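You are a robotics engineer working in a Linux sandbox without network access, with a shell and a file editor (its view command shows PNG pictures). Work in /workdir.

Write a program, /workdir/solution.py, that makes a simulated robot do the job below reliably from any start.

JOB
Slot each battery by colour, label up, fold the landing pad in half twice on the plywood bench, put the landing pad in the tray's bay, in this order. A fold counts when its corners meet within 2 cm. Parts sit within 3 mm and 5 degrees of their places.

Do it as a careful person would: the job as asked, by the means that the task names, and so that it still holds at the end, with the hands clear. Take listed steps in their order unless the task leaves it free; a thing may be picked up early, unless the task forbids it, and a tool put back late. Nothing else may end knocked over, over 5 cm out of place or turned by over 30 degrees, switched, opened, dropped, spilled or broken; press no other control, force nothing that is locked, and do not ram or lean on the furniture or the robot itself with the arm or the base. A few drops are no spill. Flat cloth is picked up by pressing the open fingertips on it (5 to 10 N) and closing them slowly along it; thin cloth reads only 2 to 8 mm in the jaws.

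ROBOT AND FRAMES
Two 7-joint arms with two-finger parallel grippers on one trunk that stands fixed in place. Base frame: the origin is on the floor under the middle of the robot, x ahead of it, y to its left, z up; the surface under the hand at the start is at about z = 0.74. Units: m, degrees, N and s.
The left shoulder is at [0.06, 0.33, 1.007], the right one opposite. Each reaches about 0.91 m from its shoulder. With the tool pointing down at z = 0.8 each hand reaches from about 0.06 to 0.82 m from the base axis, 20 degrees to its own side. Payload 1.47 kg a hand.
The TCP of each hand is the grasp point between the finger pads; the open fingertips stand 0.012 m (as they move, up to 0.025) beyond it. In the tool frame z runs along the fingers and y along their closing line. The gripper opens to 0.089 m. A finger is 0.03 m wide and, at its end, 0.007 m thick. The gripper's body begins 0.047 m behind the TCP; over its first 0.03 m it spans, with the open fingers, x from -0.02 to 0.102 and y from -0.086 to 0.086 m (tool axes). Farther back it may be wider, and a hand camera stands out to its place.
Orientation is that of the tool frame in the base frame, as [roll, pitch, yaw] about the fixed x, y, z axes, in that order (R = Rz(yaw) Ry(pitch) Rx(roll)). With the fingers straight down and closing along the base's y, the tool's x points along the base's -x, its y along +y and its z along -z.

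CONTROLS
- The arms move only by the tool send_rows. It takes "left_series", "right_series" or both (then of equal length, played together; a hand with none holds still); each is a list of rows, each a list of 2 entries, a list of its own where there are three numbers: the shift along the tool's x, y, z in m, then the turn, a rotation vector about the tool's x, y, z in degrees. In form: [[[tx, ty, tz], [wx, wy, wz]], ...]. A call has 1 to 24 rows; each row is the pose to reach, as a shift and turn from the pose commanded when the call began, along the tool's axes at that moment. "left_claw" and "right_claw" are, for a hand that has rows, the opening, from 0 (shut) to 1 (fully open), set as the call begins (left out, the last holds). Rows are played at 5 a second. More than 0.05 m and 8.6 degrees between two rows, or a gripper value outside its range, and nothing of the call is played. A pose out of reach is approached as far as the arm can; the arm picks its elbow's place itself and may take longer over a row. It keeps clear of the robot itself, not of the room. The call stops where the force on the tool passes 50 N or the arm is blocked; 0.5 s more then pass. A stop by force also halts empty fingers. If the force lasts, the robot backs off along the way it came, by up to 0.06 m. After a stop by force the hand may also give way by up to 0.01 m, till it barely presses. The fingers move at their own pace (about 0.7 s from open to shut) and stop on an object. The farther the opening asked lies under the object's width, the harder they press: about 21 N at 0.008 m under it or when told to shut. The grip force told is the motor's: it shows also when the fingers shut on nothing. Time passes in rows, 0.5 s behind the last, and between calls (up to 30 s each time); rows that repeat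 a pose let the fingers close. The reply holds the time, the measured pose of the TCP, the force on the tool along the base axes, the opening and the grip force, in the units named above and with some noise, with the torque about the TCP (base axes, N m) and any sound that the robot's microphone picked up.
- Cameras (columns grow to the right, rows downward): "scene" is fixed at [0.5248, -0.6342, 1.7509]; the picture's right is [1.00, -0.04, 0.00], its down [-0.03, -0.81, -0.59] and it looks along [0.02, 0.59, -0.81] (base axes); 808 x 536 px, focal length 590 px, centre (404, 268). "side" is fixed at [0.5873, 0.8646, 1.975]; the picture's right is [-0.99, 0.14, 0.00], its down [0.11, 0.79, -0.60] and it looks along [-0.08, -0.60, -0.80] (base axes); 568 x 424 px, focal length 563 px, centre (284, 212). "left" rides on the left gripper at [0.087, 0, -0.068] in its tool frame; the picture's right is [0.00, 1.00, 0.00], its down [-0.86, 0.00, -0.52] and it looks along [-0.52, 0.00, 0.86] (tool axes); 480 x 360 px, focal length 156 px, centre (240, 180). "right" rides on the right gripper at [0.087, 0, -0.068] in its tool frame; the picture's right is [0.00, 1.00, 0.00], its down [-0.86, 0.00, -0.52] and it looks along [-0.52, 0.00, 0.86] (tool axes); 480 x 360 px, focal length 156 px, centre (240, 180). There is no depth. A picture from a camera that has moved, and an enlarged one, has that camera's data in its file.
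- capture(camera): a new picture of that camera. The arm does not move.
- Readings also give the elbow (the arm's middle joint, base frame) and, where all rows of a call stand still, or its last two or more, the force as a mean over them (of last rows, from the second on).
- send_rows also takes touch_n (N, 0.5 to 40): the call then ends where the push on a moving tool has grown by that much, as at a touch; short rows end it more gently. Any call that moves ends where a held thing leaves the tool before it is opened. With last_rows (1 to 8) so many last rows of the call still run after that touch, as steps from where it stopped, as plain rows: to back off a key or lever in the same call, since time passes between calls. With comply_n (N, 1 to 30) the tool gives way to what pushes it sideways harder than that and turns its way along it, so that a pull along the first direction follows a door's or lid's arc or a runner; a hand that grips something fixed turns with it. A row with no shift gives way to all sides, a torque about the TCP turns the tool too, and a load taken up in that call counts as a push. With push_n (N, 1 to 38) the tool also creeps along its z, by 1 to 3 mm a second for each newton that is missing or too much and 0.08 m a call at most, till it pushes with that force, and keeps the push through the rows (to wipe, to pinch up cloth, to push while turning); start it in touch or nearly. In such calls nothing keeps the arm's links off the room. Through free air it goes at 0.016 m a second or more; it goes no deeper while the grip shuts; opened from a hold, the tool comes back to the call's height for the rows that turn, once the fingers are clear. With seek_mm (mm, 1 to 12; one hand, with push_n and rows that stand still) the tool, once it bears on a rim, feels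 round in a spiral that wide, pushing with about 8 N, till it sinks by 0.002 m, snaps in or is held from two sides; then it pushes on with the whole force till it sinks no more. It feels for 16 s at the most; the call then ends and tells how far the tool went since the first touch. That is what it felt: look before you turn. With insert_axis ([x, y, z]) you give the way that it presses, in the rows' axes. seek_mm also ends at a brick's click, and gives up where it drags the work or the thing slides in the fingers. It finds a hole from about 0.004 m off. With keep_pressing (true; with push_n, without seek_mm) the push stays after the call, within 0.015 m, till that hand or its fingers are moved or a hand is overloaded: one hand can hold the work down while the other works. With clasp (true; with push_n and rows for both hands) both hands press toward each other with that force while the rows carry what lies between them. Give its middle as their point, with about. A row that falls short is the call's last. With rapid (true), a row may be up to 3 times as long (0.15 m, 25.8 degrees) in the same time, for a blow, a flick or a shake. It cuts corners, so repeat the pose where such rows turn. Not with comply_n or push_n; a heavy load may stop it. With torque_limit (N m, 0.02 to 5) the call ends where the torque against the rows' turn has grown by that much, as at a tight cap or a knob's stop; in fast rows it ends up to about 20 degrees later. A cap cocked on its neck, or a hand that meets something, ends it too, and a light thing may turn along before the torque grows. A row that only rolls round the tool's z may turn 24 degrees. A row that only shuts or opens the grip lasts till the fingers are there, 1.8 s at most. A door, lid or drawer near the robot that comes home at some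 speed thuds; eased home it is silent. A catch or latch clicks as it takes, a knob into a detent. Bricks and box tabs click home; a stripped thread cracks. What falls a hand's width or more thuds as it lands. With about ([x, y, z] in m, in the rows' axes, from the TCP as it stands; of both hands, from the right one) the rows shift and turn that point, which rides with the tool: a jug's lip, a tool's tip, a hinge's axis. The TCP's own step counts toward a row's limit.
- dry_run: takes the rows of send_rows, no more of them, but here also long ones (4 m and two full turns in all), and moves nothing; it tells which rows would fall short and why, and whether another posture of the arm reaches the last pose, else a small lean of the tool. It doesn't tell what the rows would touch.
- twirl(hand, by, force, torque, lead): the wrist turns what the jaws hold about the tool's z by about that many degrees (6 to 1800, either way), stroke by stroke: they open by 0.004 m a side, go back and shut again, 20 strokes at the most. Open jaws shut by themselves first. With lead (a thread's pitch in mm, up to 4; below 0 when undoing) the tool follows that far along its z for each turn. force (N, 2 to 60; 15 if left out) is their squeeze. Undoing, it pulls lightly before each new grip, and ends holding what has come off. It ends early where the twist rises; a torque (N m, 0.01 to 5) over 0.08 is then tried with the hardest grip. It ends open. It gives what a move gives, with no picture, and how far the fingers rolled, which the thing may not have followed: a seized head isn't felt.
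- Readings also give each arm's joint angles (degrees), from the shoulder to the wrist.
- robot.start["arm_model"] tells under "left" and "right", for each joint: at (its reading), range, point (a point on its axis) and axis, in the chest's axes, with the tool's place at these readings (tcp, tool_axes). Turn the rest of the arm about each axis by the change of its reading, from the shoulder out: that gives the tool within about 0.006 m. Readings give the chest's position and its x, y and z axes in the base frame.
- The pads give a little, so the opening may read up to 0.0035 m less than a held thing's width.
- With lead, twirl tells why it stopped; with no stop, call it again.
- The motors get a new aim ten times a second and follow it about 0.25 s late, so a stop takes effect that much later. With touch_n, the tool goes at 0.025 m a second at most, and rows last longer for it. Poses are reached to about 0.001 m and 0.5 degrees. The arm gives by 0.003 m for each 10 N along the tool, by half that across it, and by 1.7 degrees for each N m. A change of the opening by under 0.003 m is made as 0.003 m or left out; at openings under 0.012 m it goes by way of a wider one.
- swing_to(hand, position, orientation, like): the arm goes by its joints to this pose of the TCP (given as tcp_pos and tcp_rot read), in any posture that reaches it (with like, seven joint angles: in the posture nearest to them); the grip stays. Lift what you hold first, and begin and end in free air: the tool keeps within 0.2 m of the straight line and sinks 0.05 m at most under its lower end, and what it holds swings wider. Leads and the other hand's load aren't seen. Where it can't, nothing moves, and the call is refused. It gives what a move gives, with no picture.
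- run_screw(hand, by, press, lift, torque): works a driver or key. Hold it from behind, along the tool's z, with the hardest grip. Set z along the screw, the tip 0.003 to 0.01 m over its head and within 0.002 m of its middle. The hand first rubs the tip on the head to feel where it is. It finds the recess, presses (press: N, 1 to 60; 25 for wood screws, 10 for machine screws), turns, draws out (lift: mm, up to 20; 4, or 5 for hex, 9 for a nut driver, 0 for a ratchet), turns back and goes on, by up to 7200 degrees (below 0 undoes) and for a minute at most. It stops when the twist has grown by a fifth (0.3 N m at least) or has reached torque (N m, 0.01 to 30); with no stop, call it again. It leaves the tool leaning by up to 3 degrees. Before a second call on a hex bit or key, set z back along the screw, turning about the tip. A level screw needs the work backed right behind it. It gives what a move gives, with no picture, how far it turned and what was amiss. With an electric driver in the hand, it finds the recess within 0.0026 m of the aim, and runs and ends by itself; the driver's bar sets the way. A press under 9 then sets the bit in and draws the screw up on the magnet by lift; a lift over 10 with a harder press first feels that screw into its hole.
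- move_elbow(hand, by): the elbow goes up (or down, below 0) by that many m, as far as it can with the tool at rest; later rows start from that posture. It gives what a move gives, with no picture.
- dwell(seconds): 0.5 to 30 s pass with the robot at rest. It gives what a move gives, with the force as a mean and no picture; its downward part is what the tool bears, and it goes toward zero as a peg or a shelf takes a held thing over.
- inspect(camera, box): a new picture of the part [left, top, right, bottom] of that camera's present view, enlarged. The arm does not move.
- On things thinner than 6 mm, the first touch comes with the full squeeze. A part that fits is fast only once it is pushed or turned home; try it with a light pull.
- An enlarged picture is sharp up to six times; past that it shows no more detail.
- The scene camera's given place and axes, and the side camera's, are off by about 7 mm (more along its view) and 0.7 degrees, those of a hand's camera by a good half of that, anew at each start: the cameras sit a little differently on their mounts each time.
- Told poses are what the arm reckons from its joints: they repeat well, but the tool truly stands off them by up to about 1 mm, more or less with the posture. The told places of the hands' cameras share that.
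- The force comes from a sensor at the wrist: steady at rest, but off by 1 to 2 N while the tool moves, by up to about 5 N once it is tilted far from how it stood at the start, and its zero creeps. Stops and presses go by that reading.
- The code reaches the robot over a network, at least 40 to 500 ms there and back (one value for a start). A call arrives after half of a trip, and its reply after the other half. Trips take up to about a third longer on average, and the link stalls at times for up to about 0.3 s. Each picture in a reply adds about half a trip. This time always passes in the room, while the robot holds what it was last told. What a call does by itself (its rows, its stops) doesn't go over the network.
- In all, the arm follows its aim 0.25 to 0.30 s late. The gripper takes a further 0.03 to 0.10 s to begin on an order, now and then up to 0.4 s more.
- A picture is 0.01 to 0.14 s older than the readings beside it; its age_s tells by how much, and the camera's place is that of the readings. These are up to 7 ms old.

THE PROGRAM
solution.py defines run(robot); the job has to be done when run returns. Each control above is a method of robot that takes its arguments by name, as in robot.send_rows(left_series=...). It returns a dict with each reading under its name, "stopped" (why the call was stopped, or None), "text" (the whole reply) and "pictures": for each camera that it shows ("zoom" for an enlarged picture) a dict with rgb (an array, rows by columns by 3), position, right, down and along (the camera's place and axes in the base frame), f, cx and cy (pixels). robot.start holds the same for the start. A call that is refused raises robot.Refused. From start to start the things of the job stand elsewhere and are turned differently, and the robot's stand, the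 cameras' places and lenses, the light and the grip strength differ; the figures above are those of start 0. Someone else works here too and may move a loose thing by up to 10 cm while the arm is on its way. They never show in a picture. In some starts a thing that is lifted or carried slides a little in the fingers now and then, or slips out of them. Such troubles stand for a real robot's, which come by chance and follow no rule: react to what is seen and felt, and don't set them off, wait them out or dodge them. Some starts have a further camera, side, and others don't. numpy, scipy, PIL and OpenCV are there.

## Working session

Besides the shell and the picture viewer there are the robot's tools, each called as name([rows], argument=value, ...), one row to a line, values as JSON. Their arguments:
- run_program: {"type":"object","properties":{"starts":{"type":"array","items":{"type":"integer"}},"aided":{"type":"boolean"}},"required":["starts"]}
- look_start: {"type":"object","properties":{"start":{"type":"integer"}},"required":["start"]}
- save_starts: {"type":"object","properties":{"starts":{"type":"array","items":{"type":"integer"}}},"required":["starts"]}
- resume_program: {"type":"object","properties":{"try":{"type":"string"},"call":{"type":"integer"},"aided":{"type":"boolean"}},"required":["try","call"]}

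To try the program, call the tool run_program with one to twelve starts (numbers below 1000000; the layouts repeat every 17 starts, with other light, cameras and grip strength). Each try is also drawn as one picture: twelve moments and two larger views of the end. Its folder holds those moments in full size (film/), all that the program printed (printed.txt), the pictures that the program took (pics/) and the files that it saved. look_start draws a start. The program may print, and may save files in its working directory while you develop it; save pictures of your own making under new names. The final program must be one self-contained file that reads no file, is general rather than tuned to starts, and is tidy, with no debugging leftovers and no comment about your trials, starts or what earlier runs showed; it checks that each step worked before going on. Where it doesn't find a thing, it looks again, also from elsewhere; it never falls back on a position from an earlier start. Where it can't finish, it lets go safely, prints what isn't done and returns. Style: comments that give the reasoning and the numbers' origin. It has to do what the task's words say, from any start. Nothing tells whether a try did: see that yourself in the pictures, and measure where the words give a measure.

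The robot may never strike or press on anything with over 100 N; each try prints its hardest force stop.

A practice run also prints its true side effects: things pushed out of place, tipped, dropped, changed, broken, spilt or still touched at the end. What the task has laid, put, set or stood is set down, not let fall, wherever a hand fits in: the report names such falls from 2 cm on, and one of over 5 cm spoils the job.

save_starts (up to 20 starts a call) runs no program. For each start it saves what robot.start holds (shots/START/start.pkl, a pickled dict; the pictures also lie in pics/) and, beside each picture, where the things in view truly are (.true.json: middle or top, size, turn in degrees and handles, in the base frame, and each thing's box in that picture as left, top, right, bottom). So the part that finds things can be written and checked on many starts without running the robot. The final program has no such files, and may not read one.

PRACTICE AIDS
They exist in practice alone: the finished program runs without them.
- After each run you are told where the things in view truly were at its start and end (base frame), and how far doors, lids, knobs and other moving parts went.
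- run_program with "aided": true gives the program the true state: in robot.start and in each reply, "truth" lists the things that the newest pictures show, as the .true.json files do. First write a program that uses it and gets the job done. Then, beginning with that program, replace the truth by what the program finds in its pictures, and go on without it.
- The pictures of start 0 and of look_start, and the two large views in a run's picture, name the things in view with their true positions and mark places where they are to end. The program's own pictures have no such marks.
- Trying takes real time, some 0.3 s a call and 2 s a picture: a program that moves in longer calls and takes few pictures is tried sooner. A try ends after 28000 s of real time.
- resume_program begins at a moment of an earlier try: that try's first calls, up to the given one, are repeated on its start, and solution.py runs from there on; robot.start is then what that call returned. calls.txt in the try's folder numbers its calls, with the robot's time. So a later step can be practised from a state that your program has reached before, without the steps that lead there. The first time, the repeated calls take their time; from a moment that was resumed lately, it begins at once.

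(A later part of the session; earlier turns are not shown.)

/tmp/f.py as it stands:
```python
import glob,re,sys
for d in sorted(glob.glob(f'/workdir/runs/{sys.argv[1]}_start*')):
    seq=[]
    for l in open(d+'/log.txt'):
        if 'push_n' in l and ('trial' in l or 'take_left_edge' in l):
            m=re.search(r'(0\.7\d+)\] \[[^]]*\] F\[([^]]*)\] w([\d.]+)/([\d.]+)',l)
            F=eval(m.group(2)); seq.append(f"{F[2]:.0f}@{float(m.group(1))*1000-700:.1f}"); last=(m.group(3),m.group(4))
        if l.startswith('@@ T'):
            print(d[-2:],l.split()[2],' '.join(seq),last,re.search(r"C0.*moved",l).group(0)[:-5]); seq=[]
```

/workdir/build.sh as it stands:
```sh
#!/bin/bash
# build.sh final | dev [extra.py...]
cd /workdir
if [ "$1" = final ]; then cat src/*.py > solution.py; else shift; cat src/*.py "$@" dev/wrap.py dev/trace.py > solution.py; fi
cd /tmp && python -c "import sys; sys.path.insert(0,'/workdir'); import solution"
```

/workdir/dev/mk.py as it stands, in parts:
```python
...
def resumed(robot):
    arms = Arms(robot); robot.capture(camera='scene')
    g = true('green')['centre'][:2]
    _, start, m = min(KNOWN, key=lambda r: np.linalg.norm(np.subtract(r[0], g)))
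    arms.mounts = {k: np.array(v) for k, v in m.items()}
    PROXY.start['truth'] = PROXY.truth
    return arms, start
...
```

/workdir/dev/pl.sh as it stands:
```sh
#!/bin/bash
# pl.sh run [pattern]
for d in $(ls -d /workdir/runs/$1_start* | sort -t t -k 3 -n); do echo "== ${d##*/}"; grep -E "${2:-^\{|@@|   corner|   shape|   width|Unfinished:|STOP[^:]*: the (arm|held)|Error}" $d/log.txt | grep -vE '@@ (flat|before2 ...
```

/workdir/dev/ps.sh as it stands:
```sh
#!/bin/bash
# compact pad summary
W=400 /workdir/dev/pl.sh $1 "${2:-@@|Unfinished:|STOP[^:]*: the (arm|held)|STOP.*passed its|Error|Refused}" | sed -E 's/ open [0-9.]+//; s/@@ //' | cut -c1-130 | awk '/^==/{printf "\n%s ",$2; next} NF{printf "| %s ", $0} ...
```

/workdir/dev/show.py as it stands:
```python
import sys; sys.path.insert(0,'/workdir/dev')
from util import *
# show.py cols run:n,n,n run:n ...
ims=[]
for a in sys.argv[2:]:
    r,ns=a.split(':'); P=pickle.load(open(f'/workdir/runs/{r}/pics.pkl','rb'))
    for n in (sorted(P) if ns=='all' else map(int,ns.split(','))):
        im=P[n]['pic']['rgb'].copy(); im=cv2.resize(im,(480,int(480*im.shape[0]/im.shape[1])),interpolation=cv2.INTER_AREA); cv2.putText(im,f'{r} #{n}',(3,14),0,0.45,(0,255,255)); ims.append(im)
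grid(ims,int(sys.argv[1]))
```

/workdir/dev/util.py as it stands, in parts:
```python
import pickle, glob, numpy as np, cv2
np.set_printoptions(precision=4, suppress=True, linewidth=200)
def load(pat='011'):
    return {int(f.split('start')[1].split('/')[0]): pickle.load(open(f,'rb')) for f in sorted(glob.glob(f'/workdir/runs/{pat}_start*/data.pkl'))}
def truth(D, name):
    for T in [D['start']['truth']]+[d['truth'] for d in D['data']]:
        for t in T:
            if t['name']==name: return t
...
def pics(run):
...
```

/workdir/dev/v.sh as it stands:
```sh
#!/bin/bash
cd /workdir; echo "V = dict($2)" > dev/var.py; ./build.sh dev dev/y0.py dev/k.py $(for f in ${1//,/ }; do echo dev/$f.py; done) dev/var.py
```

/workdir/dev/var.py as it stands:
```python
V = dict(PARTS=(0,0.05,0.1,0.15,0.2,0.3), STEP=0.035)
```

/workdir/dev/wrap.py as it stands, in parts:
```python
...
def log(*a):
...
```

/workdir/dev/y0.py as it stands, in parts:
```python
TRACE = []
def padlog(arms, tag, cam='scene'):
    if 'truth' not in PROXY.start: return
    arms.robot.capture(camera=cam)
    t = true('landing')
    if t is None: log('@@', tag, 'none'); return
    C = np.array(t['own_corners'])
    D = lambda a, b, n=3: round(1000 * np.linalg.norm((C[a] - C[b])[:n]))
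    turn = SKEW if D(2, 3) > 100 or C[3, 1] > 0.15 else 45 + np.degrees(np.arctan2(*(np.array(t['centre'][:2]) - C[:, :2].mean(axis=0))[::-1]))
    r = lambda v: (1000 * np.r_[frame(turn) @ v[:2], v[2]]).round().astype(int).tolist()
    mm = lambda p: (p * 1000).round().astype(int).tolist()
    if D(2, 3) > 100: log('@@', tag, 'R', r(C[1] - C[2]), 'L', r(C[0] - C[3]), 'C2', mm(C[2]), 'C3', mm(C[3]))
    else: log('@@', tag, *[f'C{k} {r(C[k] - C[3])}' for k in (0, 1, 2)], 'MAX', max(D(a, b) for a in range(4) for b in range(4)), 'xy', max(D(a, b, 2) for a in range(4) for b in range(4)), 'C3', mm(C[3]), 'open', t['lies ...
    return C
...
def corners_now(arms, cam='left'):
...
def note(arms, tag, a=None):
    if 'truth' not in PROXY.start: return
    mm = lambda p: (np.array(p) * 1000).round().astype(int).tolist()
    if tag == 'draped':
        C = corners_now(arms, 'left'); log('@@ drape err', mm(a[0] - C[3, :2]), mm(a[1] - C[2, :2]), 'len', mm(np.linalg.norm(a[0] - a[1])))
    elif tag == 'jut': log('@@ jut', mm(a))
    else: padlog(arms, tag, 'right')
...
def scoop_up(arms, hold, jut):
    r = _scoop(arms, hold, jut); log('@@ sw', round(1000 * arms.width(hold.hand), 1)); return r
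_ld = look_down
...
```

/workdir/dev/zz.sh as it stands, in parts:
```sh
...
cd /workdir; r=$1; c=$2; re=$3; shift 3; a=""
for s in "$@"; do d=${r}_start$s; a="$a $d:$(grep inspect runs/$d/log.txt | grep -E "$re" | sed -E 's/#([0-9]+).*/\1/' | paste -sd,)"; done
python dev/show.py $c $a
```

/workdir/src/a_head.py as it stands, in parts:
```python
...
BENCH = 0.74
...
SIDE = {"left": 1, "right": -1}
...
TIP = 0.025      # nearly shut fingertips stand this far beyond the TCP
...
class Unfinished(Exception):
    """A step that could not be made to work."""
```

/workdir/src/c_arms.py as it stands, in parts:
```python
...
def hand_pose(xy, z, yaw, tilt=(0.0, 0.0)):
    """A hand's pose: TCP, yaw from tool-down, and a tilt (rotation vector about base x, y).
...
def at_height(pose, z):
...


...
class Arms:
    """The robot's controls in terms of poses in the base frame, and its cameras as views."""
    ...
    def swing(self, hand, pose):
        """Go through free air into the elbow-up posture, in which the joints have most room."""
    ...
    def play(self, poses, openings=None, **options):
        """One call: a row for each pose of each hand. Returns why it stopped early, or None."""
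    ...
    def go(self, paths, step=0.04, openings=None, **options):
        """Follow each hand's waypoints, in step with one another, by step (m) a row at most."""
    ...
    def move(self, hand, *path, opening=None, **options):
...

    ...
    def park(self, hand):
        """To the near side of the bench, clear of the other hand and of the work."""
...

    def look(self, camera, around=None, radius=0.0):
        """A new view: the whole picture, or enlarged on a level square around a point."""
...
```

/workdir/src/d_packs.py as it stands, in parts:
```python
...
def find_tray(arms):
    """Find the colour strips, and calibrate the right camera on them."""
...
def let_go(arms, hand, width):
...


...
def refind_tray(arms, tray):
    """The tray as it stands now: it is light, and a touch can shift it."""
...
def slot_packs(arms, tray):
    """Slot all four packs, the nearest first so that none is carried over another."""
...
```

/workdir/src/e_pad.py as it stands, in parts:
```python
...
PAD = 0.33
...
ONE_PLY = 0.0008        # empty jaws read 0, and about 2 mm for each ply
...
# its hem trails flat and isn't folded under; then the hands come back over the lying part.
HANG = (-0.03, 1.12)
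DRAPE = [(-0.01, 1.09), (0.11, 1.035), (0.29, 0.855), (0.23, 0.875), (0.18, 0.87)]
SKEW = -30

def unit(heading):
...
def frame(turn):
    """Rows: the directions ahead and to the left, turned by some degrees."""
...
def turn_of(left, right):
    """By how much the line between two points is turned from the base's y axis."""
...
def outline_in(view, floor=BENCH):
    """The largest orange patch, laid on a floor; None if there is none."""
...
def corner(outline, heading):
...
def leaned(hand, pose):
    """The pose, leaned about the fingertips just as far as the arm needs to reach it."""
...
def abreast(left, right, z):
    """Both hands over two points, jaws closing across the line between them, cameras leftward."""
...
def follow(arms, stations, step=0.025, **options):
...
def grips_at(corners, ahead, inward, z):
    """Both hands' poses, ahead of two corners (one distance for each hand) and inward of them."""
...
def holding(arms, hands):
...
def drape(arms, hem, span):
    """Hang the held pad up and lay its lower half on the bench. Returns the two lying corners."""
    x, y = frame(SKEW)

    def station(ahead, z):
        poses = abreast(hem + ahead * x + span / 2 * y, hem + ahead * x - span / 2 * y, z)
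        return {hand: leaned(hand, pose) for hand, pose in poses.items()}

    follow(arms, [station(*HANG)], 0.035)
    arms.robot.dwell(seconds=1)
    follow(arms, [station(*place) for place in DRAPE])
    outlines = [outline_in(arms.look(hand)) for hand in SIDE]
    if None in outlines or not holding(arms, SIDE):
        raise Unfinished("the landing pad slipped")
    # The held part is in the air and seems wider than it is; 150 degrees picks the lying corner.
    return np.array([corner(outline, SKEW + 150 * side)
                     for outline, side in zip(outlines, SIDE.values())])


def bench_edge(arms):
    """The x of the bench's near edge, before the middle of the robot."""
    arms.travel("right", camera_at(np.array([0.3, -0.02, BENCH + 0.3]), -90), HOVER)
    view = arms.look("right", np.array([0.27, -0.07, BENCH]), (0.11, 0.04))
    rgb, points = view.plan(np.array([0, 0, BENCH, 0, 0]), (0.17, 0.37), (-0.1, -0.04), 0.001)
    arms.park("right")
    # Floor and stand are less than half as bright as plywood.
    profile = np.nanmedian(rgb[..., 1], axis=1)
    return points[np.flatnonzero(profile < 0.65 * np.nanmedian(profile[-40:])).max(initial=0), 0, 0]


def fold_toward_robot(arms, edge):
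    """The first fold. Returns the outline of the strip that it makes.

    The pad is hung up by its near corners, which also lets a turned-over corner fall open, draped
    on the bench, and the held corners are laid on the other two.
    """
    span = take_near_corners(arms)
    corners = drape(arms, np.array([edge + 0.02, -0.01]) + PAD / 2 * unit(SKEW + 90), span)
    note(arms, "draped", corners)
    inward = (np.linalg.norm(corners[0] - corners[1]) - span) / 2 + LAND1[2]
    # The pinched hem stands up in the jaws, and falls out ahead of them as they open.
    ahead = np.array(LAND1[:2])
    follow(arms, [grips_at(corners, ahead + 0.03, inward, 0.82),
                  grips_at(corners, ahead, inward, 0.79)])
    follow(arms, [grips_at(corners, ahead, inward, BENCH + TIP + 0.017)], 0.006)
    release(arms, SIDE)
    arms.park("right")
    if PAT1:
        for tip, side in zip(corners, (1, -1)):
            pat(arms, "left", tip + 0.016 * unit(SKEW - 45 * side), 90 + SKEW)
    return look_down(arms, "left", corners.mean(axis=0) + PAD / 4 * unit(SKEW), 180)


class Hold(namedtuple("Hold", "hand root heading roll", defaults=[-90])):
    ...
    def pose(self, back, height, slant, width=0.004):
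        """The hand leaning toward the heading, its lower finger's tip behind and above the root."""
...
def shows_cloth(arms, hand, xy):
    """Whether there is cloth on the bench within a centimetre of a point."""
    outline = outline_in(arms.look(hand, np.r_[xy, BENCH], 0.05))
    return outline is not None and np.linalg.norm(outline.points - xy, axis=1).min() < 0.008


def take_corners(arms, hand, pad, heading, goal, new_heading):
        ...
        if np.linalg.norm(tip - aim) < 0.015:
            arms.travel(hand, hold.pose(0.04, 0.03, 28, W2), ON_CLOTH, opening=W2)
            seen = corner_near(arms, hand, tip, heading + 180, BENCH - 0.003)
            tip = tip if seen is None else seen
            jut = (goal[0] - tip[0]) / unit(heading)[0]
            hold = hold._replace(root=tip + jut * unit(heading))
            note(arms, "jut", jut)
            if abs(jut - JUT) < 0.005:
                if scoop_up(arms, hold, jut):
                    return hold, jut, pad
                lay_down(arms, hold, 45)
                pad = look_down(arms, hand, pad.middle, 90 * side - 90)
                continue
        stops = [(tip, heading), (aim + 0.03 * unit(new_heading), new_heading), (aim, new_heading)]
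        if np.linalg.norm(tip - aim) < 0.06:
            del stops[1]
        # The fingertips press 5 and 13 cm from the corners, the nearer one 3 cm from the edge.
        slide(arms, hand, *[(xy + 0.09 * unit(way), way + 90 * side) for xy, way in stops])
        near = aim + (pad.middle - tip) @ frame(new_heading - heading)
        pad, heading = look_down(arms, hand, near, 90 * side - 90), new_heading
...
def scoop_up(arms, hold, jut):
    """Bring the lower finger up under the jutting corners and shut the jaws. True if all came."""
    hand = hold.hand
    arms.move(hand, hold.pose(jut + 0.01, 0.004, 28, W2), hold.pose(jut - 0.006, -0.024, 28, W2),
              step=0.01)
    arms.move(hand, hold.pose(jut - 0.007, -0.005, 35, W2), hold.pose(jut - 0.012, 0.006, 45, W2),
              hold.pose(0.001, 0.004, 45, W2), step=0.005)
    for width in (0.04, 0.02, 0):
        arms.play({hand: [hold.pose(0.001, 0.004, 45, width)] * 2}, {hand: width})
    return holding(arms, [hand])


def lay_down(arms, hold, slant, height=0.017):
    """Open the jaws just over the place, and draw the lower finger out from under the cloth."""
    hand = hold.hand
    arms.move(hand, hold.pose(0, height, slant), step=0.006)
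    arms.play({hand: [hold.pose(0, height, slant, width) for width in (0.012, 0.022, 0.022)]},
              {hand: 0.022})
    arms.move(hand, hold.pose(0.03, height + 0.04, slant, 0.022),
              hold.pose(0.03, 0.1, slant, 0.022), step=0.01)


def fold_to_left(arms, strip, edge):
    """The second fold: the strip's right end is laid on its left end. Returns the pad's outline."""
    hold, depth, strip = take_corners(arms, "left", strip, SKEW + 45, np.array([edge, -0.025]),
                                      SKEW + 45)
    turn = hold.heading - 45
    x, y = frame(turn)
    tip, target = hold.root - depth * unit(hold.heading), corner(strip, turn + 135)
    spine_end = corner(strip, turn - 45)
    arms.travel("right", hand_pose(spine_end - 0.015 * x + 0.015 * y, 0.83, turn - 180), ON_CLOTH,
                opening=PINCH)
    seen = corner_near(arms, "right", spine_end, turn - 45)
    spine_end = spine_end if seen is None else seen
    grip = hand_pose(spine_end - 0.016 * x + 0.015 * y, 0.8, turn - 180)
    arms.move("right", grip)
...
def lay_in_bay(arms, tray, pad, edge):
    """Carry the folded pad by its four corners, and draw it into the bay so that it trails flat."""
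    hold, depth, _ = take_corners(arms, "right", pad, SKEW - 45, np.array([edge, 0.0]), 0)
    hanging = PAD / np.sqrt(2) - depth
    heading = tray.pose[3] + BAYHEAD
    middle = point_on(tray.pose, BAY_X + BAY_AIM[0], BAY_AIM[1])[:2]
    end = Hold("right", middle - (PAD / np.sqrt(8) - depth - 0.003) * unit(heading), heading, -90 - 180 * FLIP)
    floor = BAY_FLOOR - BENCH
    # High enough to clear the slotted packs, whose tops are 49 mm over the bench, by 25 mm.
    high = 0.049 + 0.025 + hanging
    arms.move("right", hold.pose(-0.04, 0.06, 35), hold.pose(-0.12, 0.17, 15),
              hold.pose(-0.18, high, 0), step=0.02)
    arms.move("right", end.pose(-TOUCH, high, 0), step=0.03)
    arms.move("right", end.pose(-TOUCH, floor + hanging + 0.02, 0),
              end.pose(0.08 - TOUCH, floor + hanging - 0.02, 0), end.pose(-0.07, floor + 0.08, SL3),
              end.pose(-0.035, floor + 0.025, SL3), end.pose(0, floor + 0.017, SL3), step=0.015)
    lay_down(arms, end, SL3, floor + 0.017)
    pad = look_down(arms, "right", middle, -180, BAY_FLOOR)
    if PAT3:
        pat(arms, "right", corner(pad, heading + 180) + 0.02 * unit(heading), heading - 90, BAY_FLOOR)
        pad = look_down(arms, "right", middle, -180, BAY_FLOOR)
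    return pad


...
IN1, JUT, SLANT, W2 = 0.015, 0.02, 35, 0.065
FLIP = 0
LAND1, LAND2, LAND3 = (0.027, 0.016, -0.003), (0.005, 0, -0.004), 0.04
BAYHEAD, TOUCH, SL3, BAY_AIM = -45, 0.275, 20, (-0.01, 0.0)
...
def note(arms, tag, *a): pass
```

View /tmp/a.png

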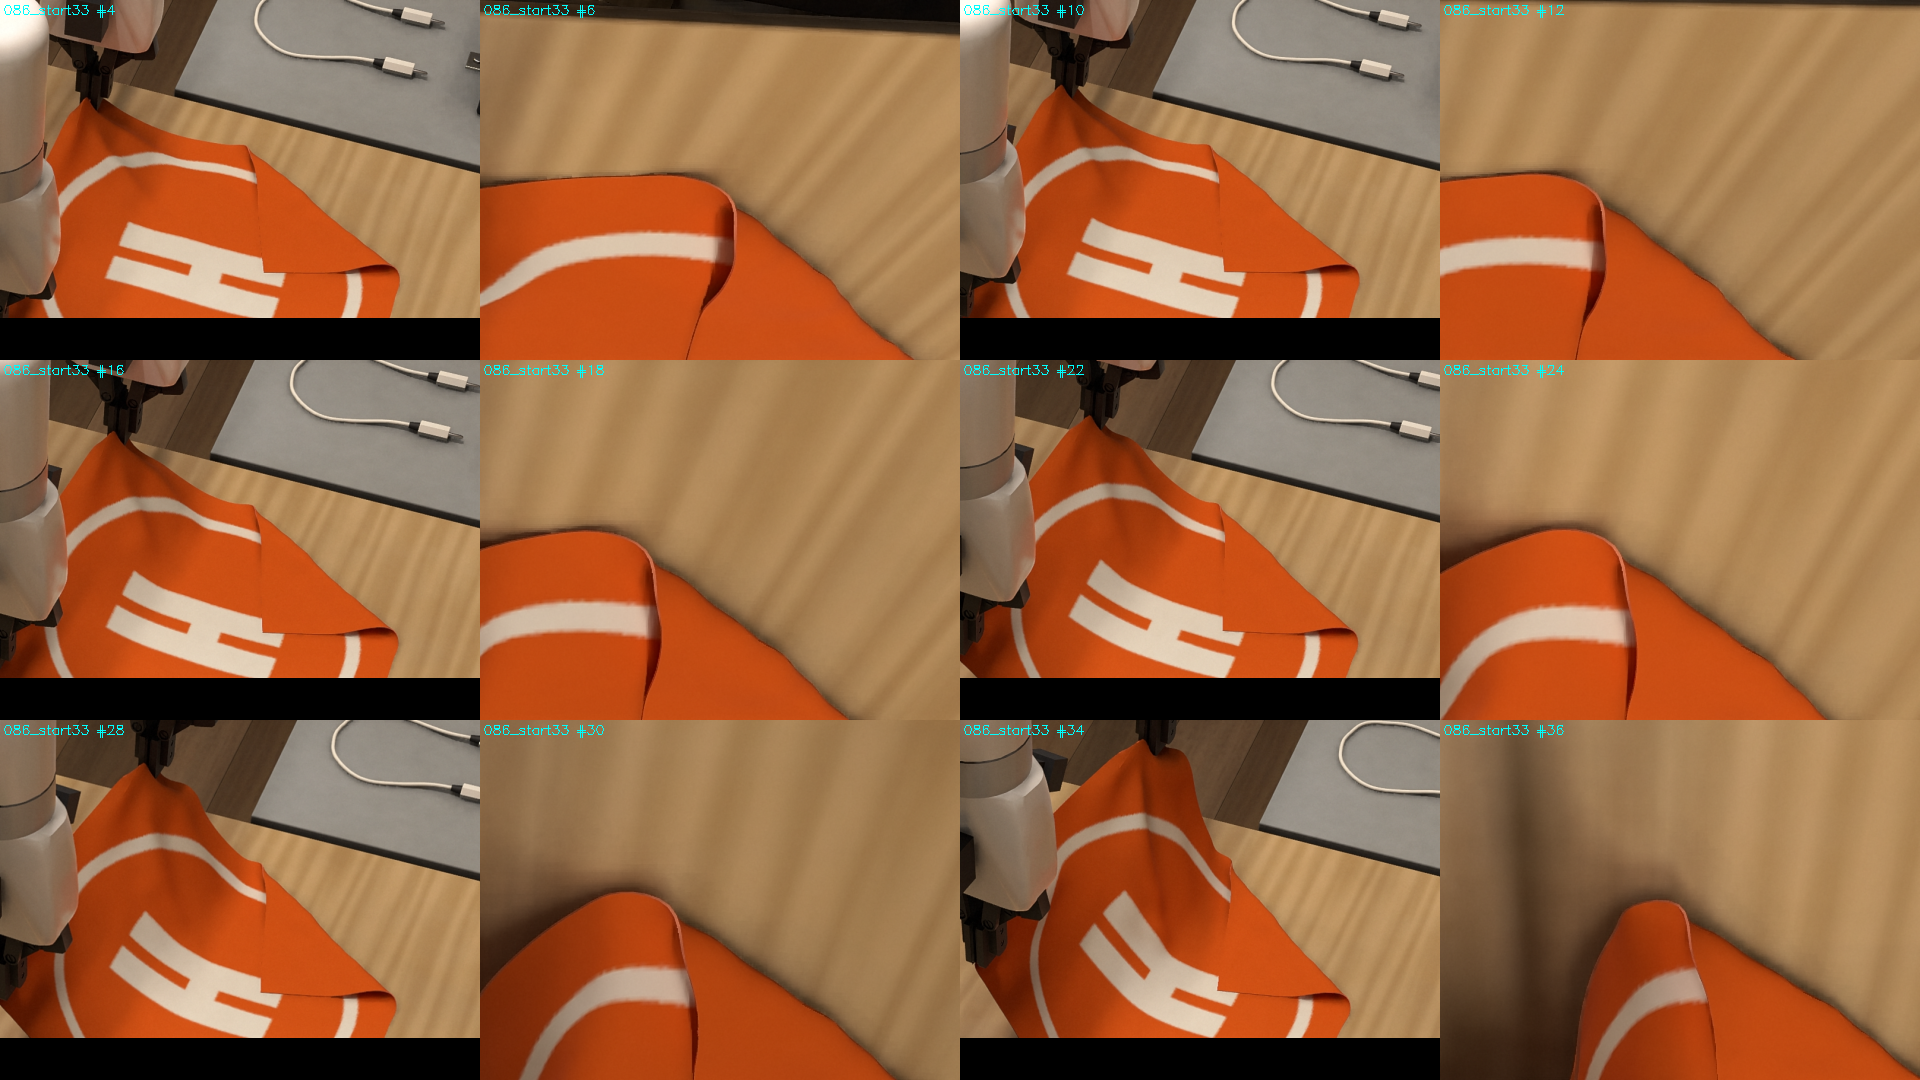

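```bash
cd /workdir && cat > dev/f1.py <<'EOF'
def DEV(robot):
    globals().update(V)
    arms, start = resumed(robot)
    hem = np.array([0.2405, -0.01]) + PAD / 2 * unit(SKEW + 90); x, y = frame(SKEW)
    span = np.linalg.norm(arms.aims['left'][:2] - arms.aims['right'][:2])
    def station(ahead, z):
        poses = abreast(hem + ahead * x + span / 2 * y, hem + ahead * x - span / 2 * y, z)
        return {hand: leaned(hand, pose) for hand, pose in poses.items()}
    def see(tag):
        C = corners_now(arms, 'scene'); log('@@', tag, (C[3] * 1000).round(), [round(1000 * np.linalg.norm(C[a] - C[b])) for a, b in ((0, 3), (1, 2), (2, 3))])
        arms.look('scene', 0.65 * C[3] + 0.35 * C[0], 0.13); arms.look('left')
    see('hang')
    for place in DRAPE[:3]:
        follow(arms, [station(*place)]); see(place)
EOF
dev/v.sh f1 ""
```

```text
(no output)
```

resume_program(try="084_start33", call=24, aided=true)

```text
start 33: the program ran to its end; ended at 46 s after 20 calls; force stops 0; side effects: landing pad is still touched; picture: runs/087_start33/film.png
truly, at the start (base frame, m): green flight pack middle [0.624, -0.235, 0.756], turned -59.0 degrees; pink flight pack middle [0.532, -0.066, 0.756], turned -104.0 degrees; white flight pack middle [0.52, -0.178, 0.756], turned -109.0 degrees; blue flight pack middle [0.669, -0.097, 0.756], turned -101.0 degrees; landing pad middle [0.601, 0.171, 0.741], its own corners [[0.435, 0.331, 0.741], [0.447, 0.003, 0.741], [0.777, 0.021, 0.741], [0.658, 0.197, 0.741]], 88% lying open; plywood bench top [0.625, -0.325, 0.74], turned -90.0 degrees; tray's bay top [0.714, -0.45, 0.744], turned -90.0 degrees; grey field tray middle [0.67, -0.45, 0.758], turned -90.0 degrees
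truly, at the end (base frame, m): green flight pack middle [0.624, -0.235, 0.756], turned -59.0 degrees; pink flight pack middle [0.532, -0.066, 0.756], turned -104.0 degrees; white flight pack middle [0.52, -0.178, 0.756], turned -109.0 degrees; blue flight pack middle [0.669, -0.097, 0.756], turned -101.0 degrees; landing pad middle [0.495, 0.039, 0.763], its own corners [[0.653, 0.126, 0.83], [0.494, -0.139, 0.818], [0.277, -0.017, 0.741], [0.467, 0.259, 0.741]], 76% lying open; plywood bench top [0.625, -0.325, 0.74], turned -90.0 degrees; tray's bay top [0.714, -0.45, 0.744], turned -90.0 degrees; grey field tray middle [0.67, -0.45, 0.758], turned -90.0 degrees; white plug middle [0.698, 0.495, 0.746], turned -90.0 degrees
```

```bash
cd /workdir && dev/ps.sh 087; rm -f /tmp/a.png; python dev/show.py 4 087_start33:$(grep -E "inspect|'left'" runs/087_start33/log.txt | grep -E "capture|inspect" | sed -E 's/#([0-9]+).*/\1/' | paste -sd,)
```

```text
087_start33 | hang [406. 290. 799.] [295,301,331] | (-0.01,1.09) [433. 270. 772.] [296,301,329] | (0.11,1.035) [477. 247. 741.] [272,265,332] | (0.29,0.855) [467. 259. 741.] [244,261,335] 
```

View /tmp/a.png

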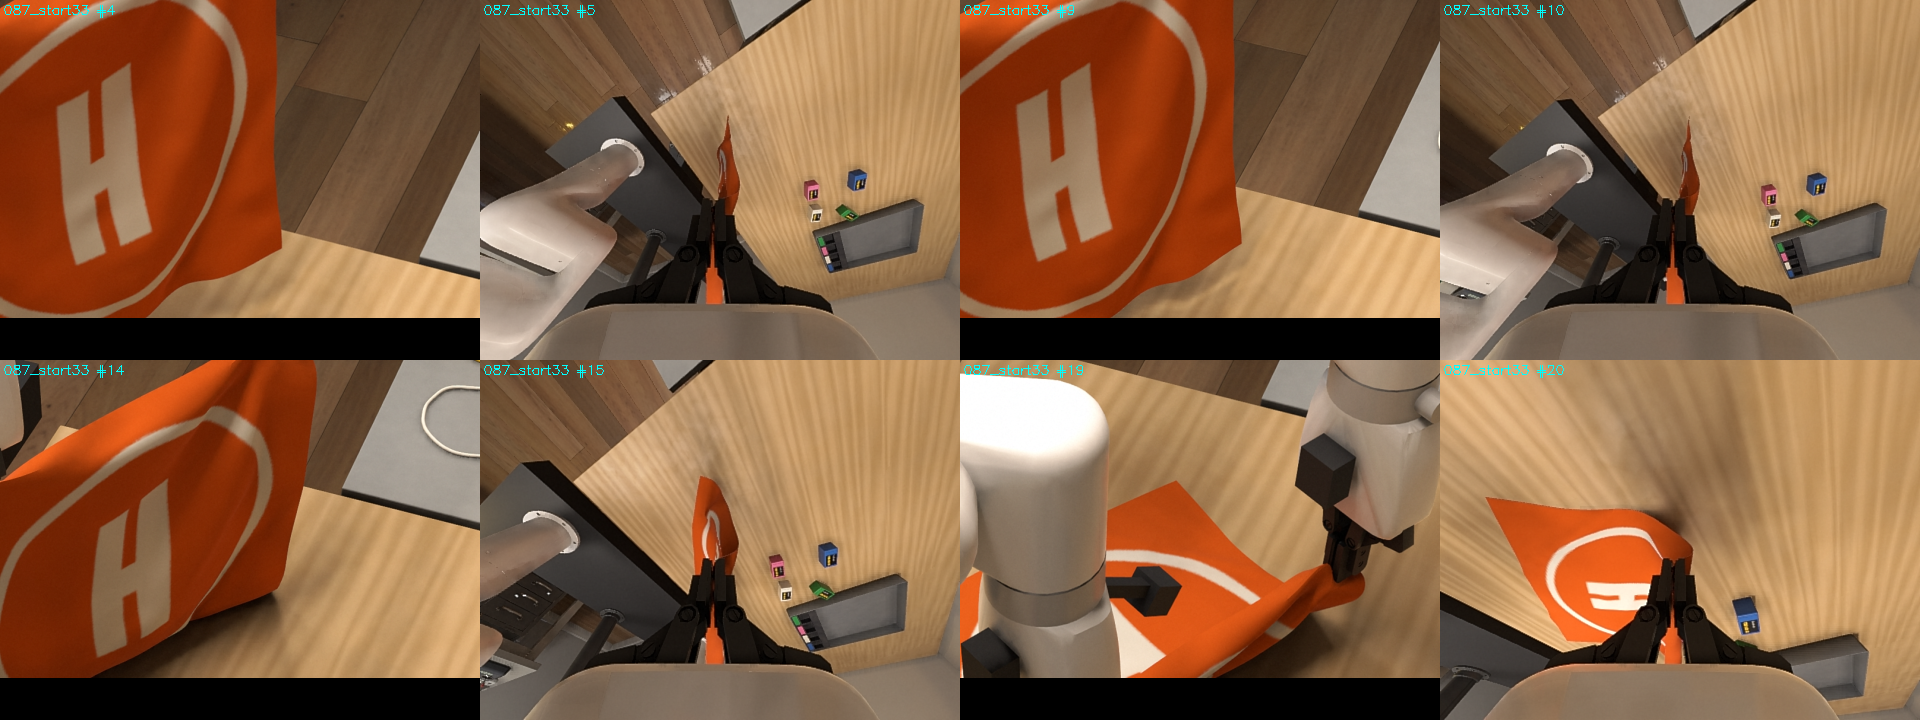

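```bash
cd /workdir && python - <<'EOF'
p='src/e_pad.py'; s=open(p).read()
def rep(a,b):
    global s
    assert a in s, a
    s=s.replace(a,b)
rep('''HANG = (-0.03, 1.12)
DRAPE = [(-0.01, 1.09), (0.11, 1.035), (0.29, 0.855), (0.23, 0.875), (0.18, 0.87)]''','''HANG = (-0.03, 1.12)
TOUCH_DOWN = [(-0.02, 1.088), (0.08, 1.055), (0.15, 1.005)]
DRAPE = [(0.29, 0.855), (0.24, 0.875), (0.2, 0.87)]''')
a=s.index('    follow(arms, [station(*HANG)], 0.035)'); b=s.index('def bench_edge')
s=s[:a]+'''    for _ in range(4):
        follow(arms, [station(*HANG)], 0.03)
        arms.robot.dwell(seconds=1)
        follow(arms, [station(*place) for place in TOUCH_DOWN], DSTEP)
        follow(arms, [station(*place) for place in DRAPE], 0.02)
        outlines = [outline_in(arms.look(hand)) for hand in SIDE]
        if None in outlines or not holding(arms, SIDE):
            raise Unfinished("the landing pad slipped")
        # The held part is in the air and seems wider than it is; 150 degrees picks the lying corner.
        corners = np.array([corner(outline, SKEW + 150 * side)
                            for outline, side in zip(outlines, SIDE.values())])
        note(arms, "draped", corners)
        # A tuck shortens the hem or pulls one end of it ahead.
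        if abs(np.linalg.norm(corners[0] - corners[1]) - PAD) < 0.008 and abs(turn_of(*corners) - SKEW) < 5:
            break
        follow(arms, [station(0.12, 1.0)])
    return corners


'''+s[b:]
rep('''    note(arms, "draped", corners)
    inward = (np''','''    inward = (np''')
rep('''    ahead = np.array(LAND1[:2])
    follow(arms, [grips_at(corners, ahead + 0.03, inward, 0.82),
                  grips_at(corners, ahead, inward, 0.79)])
    follow(arms, [grips_at(corners, ahead, inward, BENCH + TIP + 0.017)], 0.006)''','''    ahead, aim = np.array(LAND1[:2]), corners + LAND1[3] * unit(SKEW + 90)
    follow(arms, [grips_at(aim, ahead + 0.03, inward, 0.82), grips_at(aim, ahead, inward, 0.79)])
    follow(arms, [grips_at(aim, ahead, inward, BENCH + TIP + 0.017)], 0.006)''')
rep('LAND1, LAND2, LAND3 = (0.027, 0.016, -0.003), (0.005, 0, -0.004), 0.04','DSTEP = 0.012\nLAND1, LAND2, LAND3 = (0.032, 0.016, -0.003, -0.002), (0.005, 0.004, -0.004), 0.04')
a=s.index('    arms.move(hand, hold.pose(jut + 0.01, 0.004, 28, W2)'); b=s.index('def lay_down')
s=s[:a]+'''    # The lowest corner may jut out less than the rest, so the fingertip rises right by the edge.
    gap = 0.005 + 0.015 * abs(np.tan(np.radians(hold.heading)))
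    arms.move(hand, hold.pose(jut + 0.01, 0.004, 28, W2), hold.pose(jut - 0.006, -0.024, 28, W2),
              step=0.01)
    arms.move(hand, hold.pose(gap + 0.001, -0.018, 35, W2), hold.pose(gap, -0.002, 40, W2),
              hold.pose(gap - 0.001, 0.006, 45, W2), hold.pose(0, 0.005, 45, W2), step=0.005)
    for width in (0.04, 0.02, 0):
        arms.play({hand: [hold.pose(0, 0.005, 45, width)] * 2}, {hand: width})
    arms.move(hand, hold.pose(-0.03, 0.045, 35), step=0.015)
    return holding(arms, [hand]) and not shows_cloth(arms, hand, hold.root - 0.008 * unit(hold.heading))


'''+s[b:]
rep('''                if scoop_up(arms, hold, jut):
                    return hold, jut, pad
                lay_down(arms, hold, 45)
''','''                if scoop_up(arms, hold, jut):
                    return hold, jut, pad
                lay_down(arms, hold, 35)
''')
rep('''    turn = hold.heading - 45
''','''    arms.move("left", hold.pose(0, 0.007, 45), step=0.015)
    turn = hold.heading - 45
''')
rep('''    arms.move("right", hold.pose(-0.04, 0.06, 35), hold.pose(-0.12, 0.17, 15),
              hold.pose(-0.18, high, 0), step=0.02)''','''    arms.move("right", hold.pose(-0.12, 0.17, 15), hold.pose(-0.18, high, 0), step=0.02)''')
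rep('.min() < 0.008','.min() < 0.006')
rep(', -90 - 180 * FLIP)',')'); rep('FLIP = 0\n','')
open(p,'w').write(s)
open('src/f_main.py','w').write('''

def stand_clear(arms):
    """Set down whatever the hands still hold, and take them away from the work."""
    held = [hand for hand in SIDE
            if arms.reply[hand + "_finger_force"] > 2 and arms.width(hand) > ONE_PLY]
    if held:
        arms.go({hand: [at_height(arms.aims[hand], BENCH + 0.035)] for hand in held}, 0.01, touch_n=3)
    for hand in held:
        let_go(arms, hand, arms.width(hand))
    for hand in SIDE:
        arms.park(hand)


def run(robot):
    arms = Arms(robot)
    try:
        arms.swing("left", hand_pose((0.36, 0.45), 1.0, 90))
        tray = slot_packs(arms, find_tray(arms))
        edge = bench_edge(arms)
        pad = fold_to_left(arms, fold_toward_robot(arms, edge), edge)
        lay_in_bay(arms, refind_tray(arms, tray), pad, edge)
    except (Unfinished, robot.Refused) as trouble:
        print("Not done:", trouble)
    stand_clear(arms)
''')
p='dev/y0.py'; s=open(p).read()
rep("log('@@ sw', round(1000 * arms.width(hold.hand), 1)); return r","log('@@ sw', round(1000 * arms.width(hold.hand), 1), r); return r")
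rep("TRACE = []\n","")
rep("'len', mm(np.linalg.norm(a[0] - a[1])))","'len', mm(np.linalg.norm(a[0] - a[1])), 'turn', round(turn_of(*a)), mm(a[1]))")
rep("    if 'truth' not in PROXY.start: return\n    mm","    if 'truth' not in PROXY.start: log('@@', tag, a); return\n    mm")
open(p,'w').write(s)
EOF
echo "pass" > dev/none.py; dev/v.sh none ""
```

```text
(no output)
```

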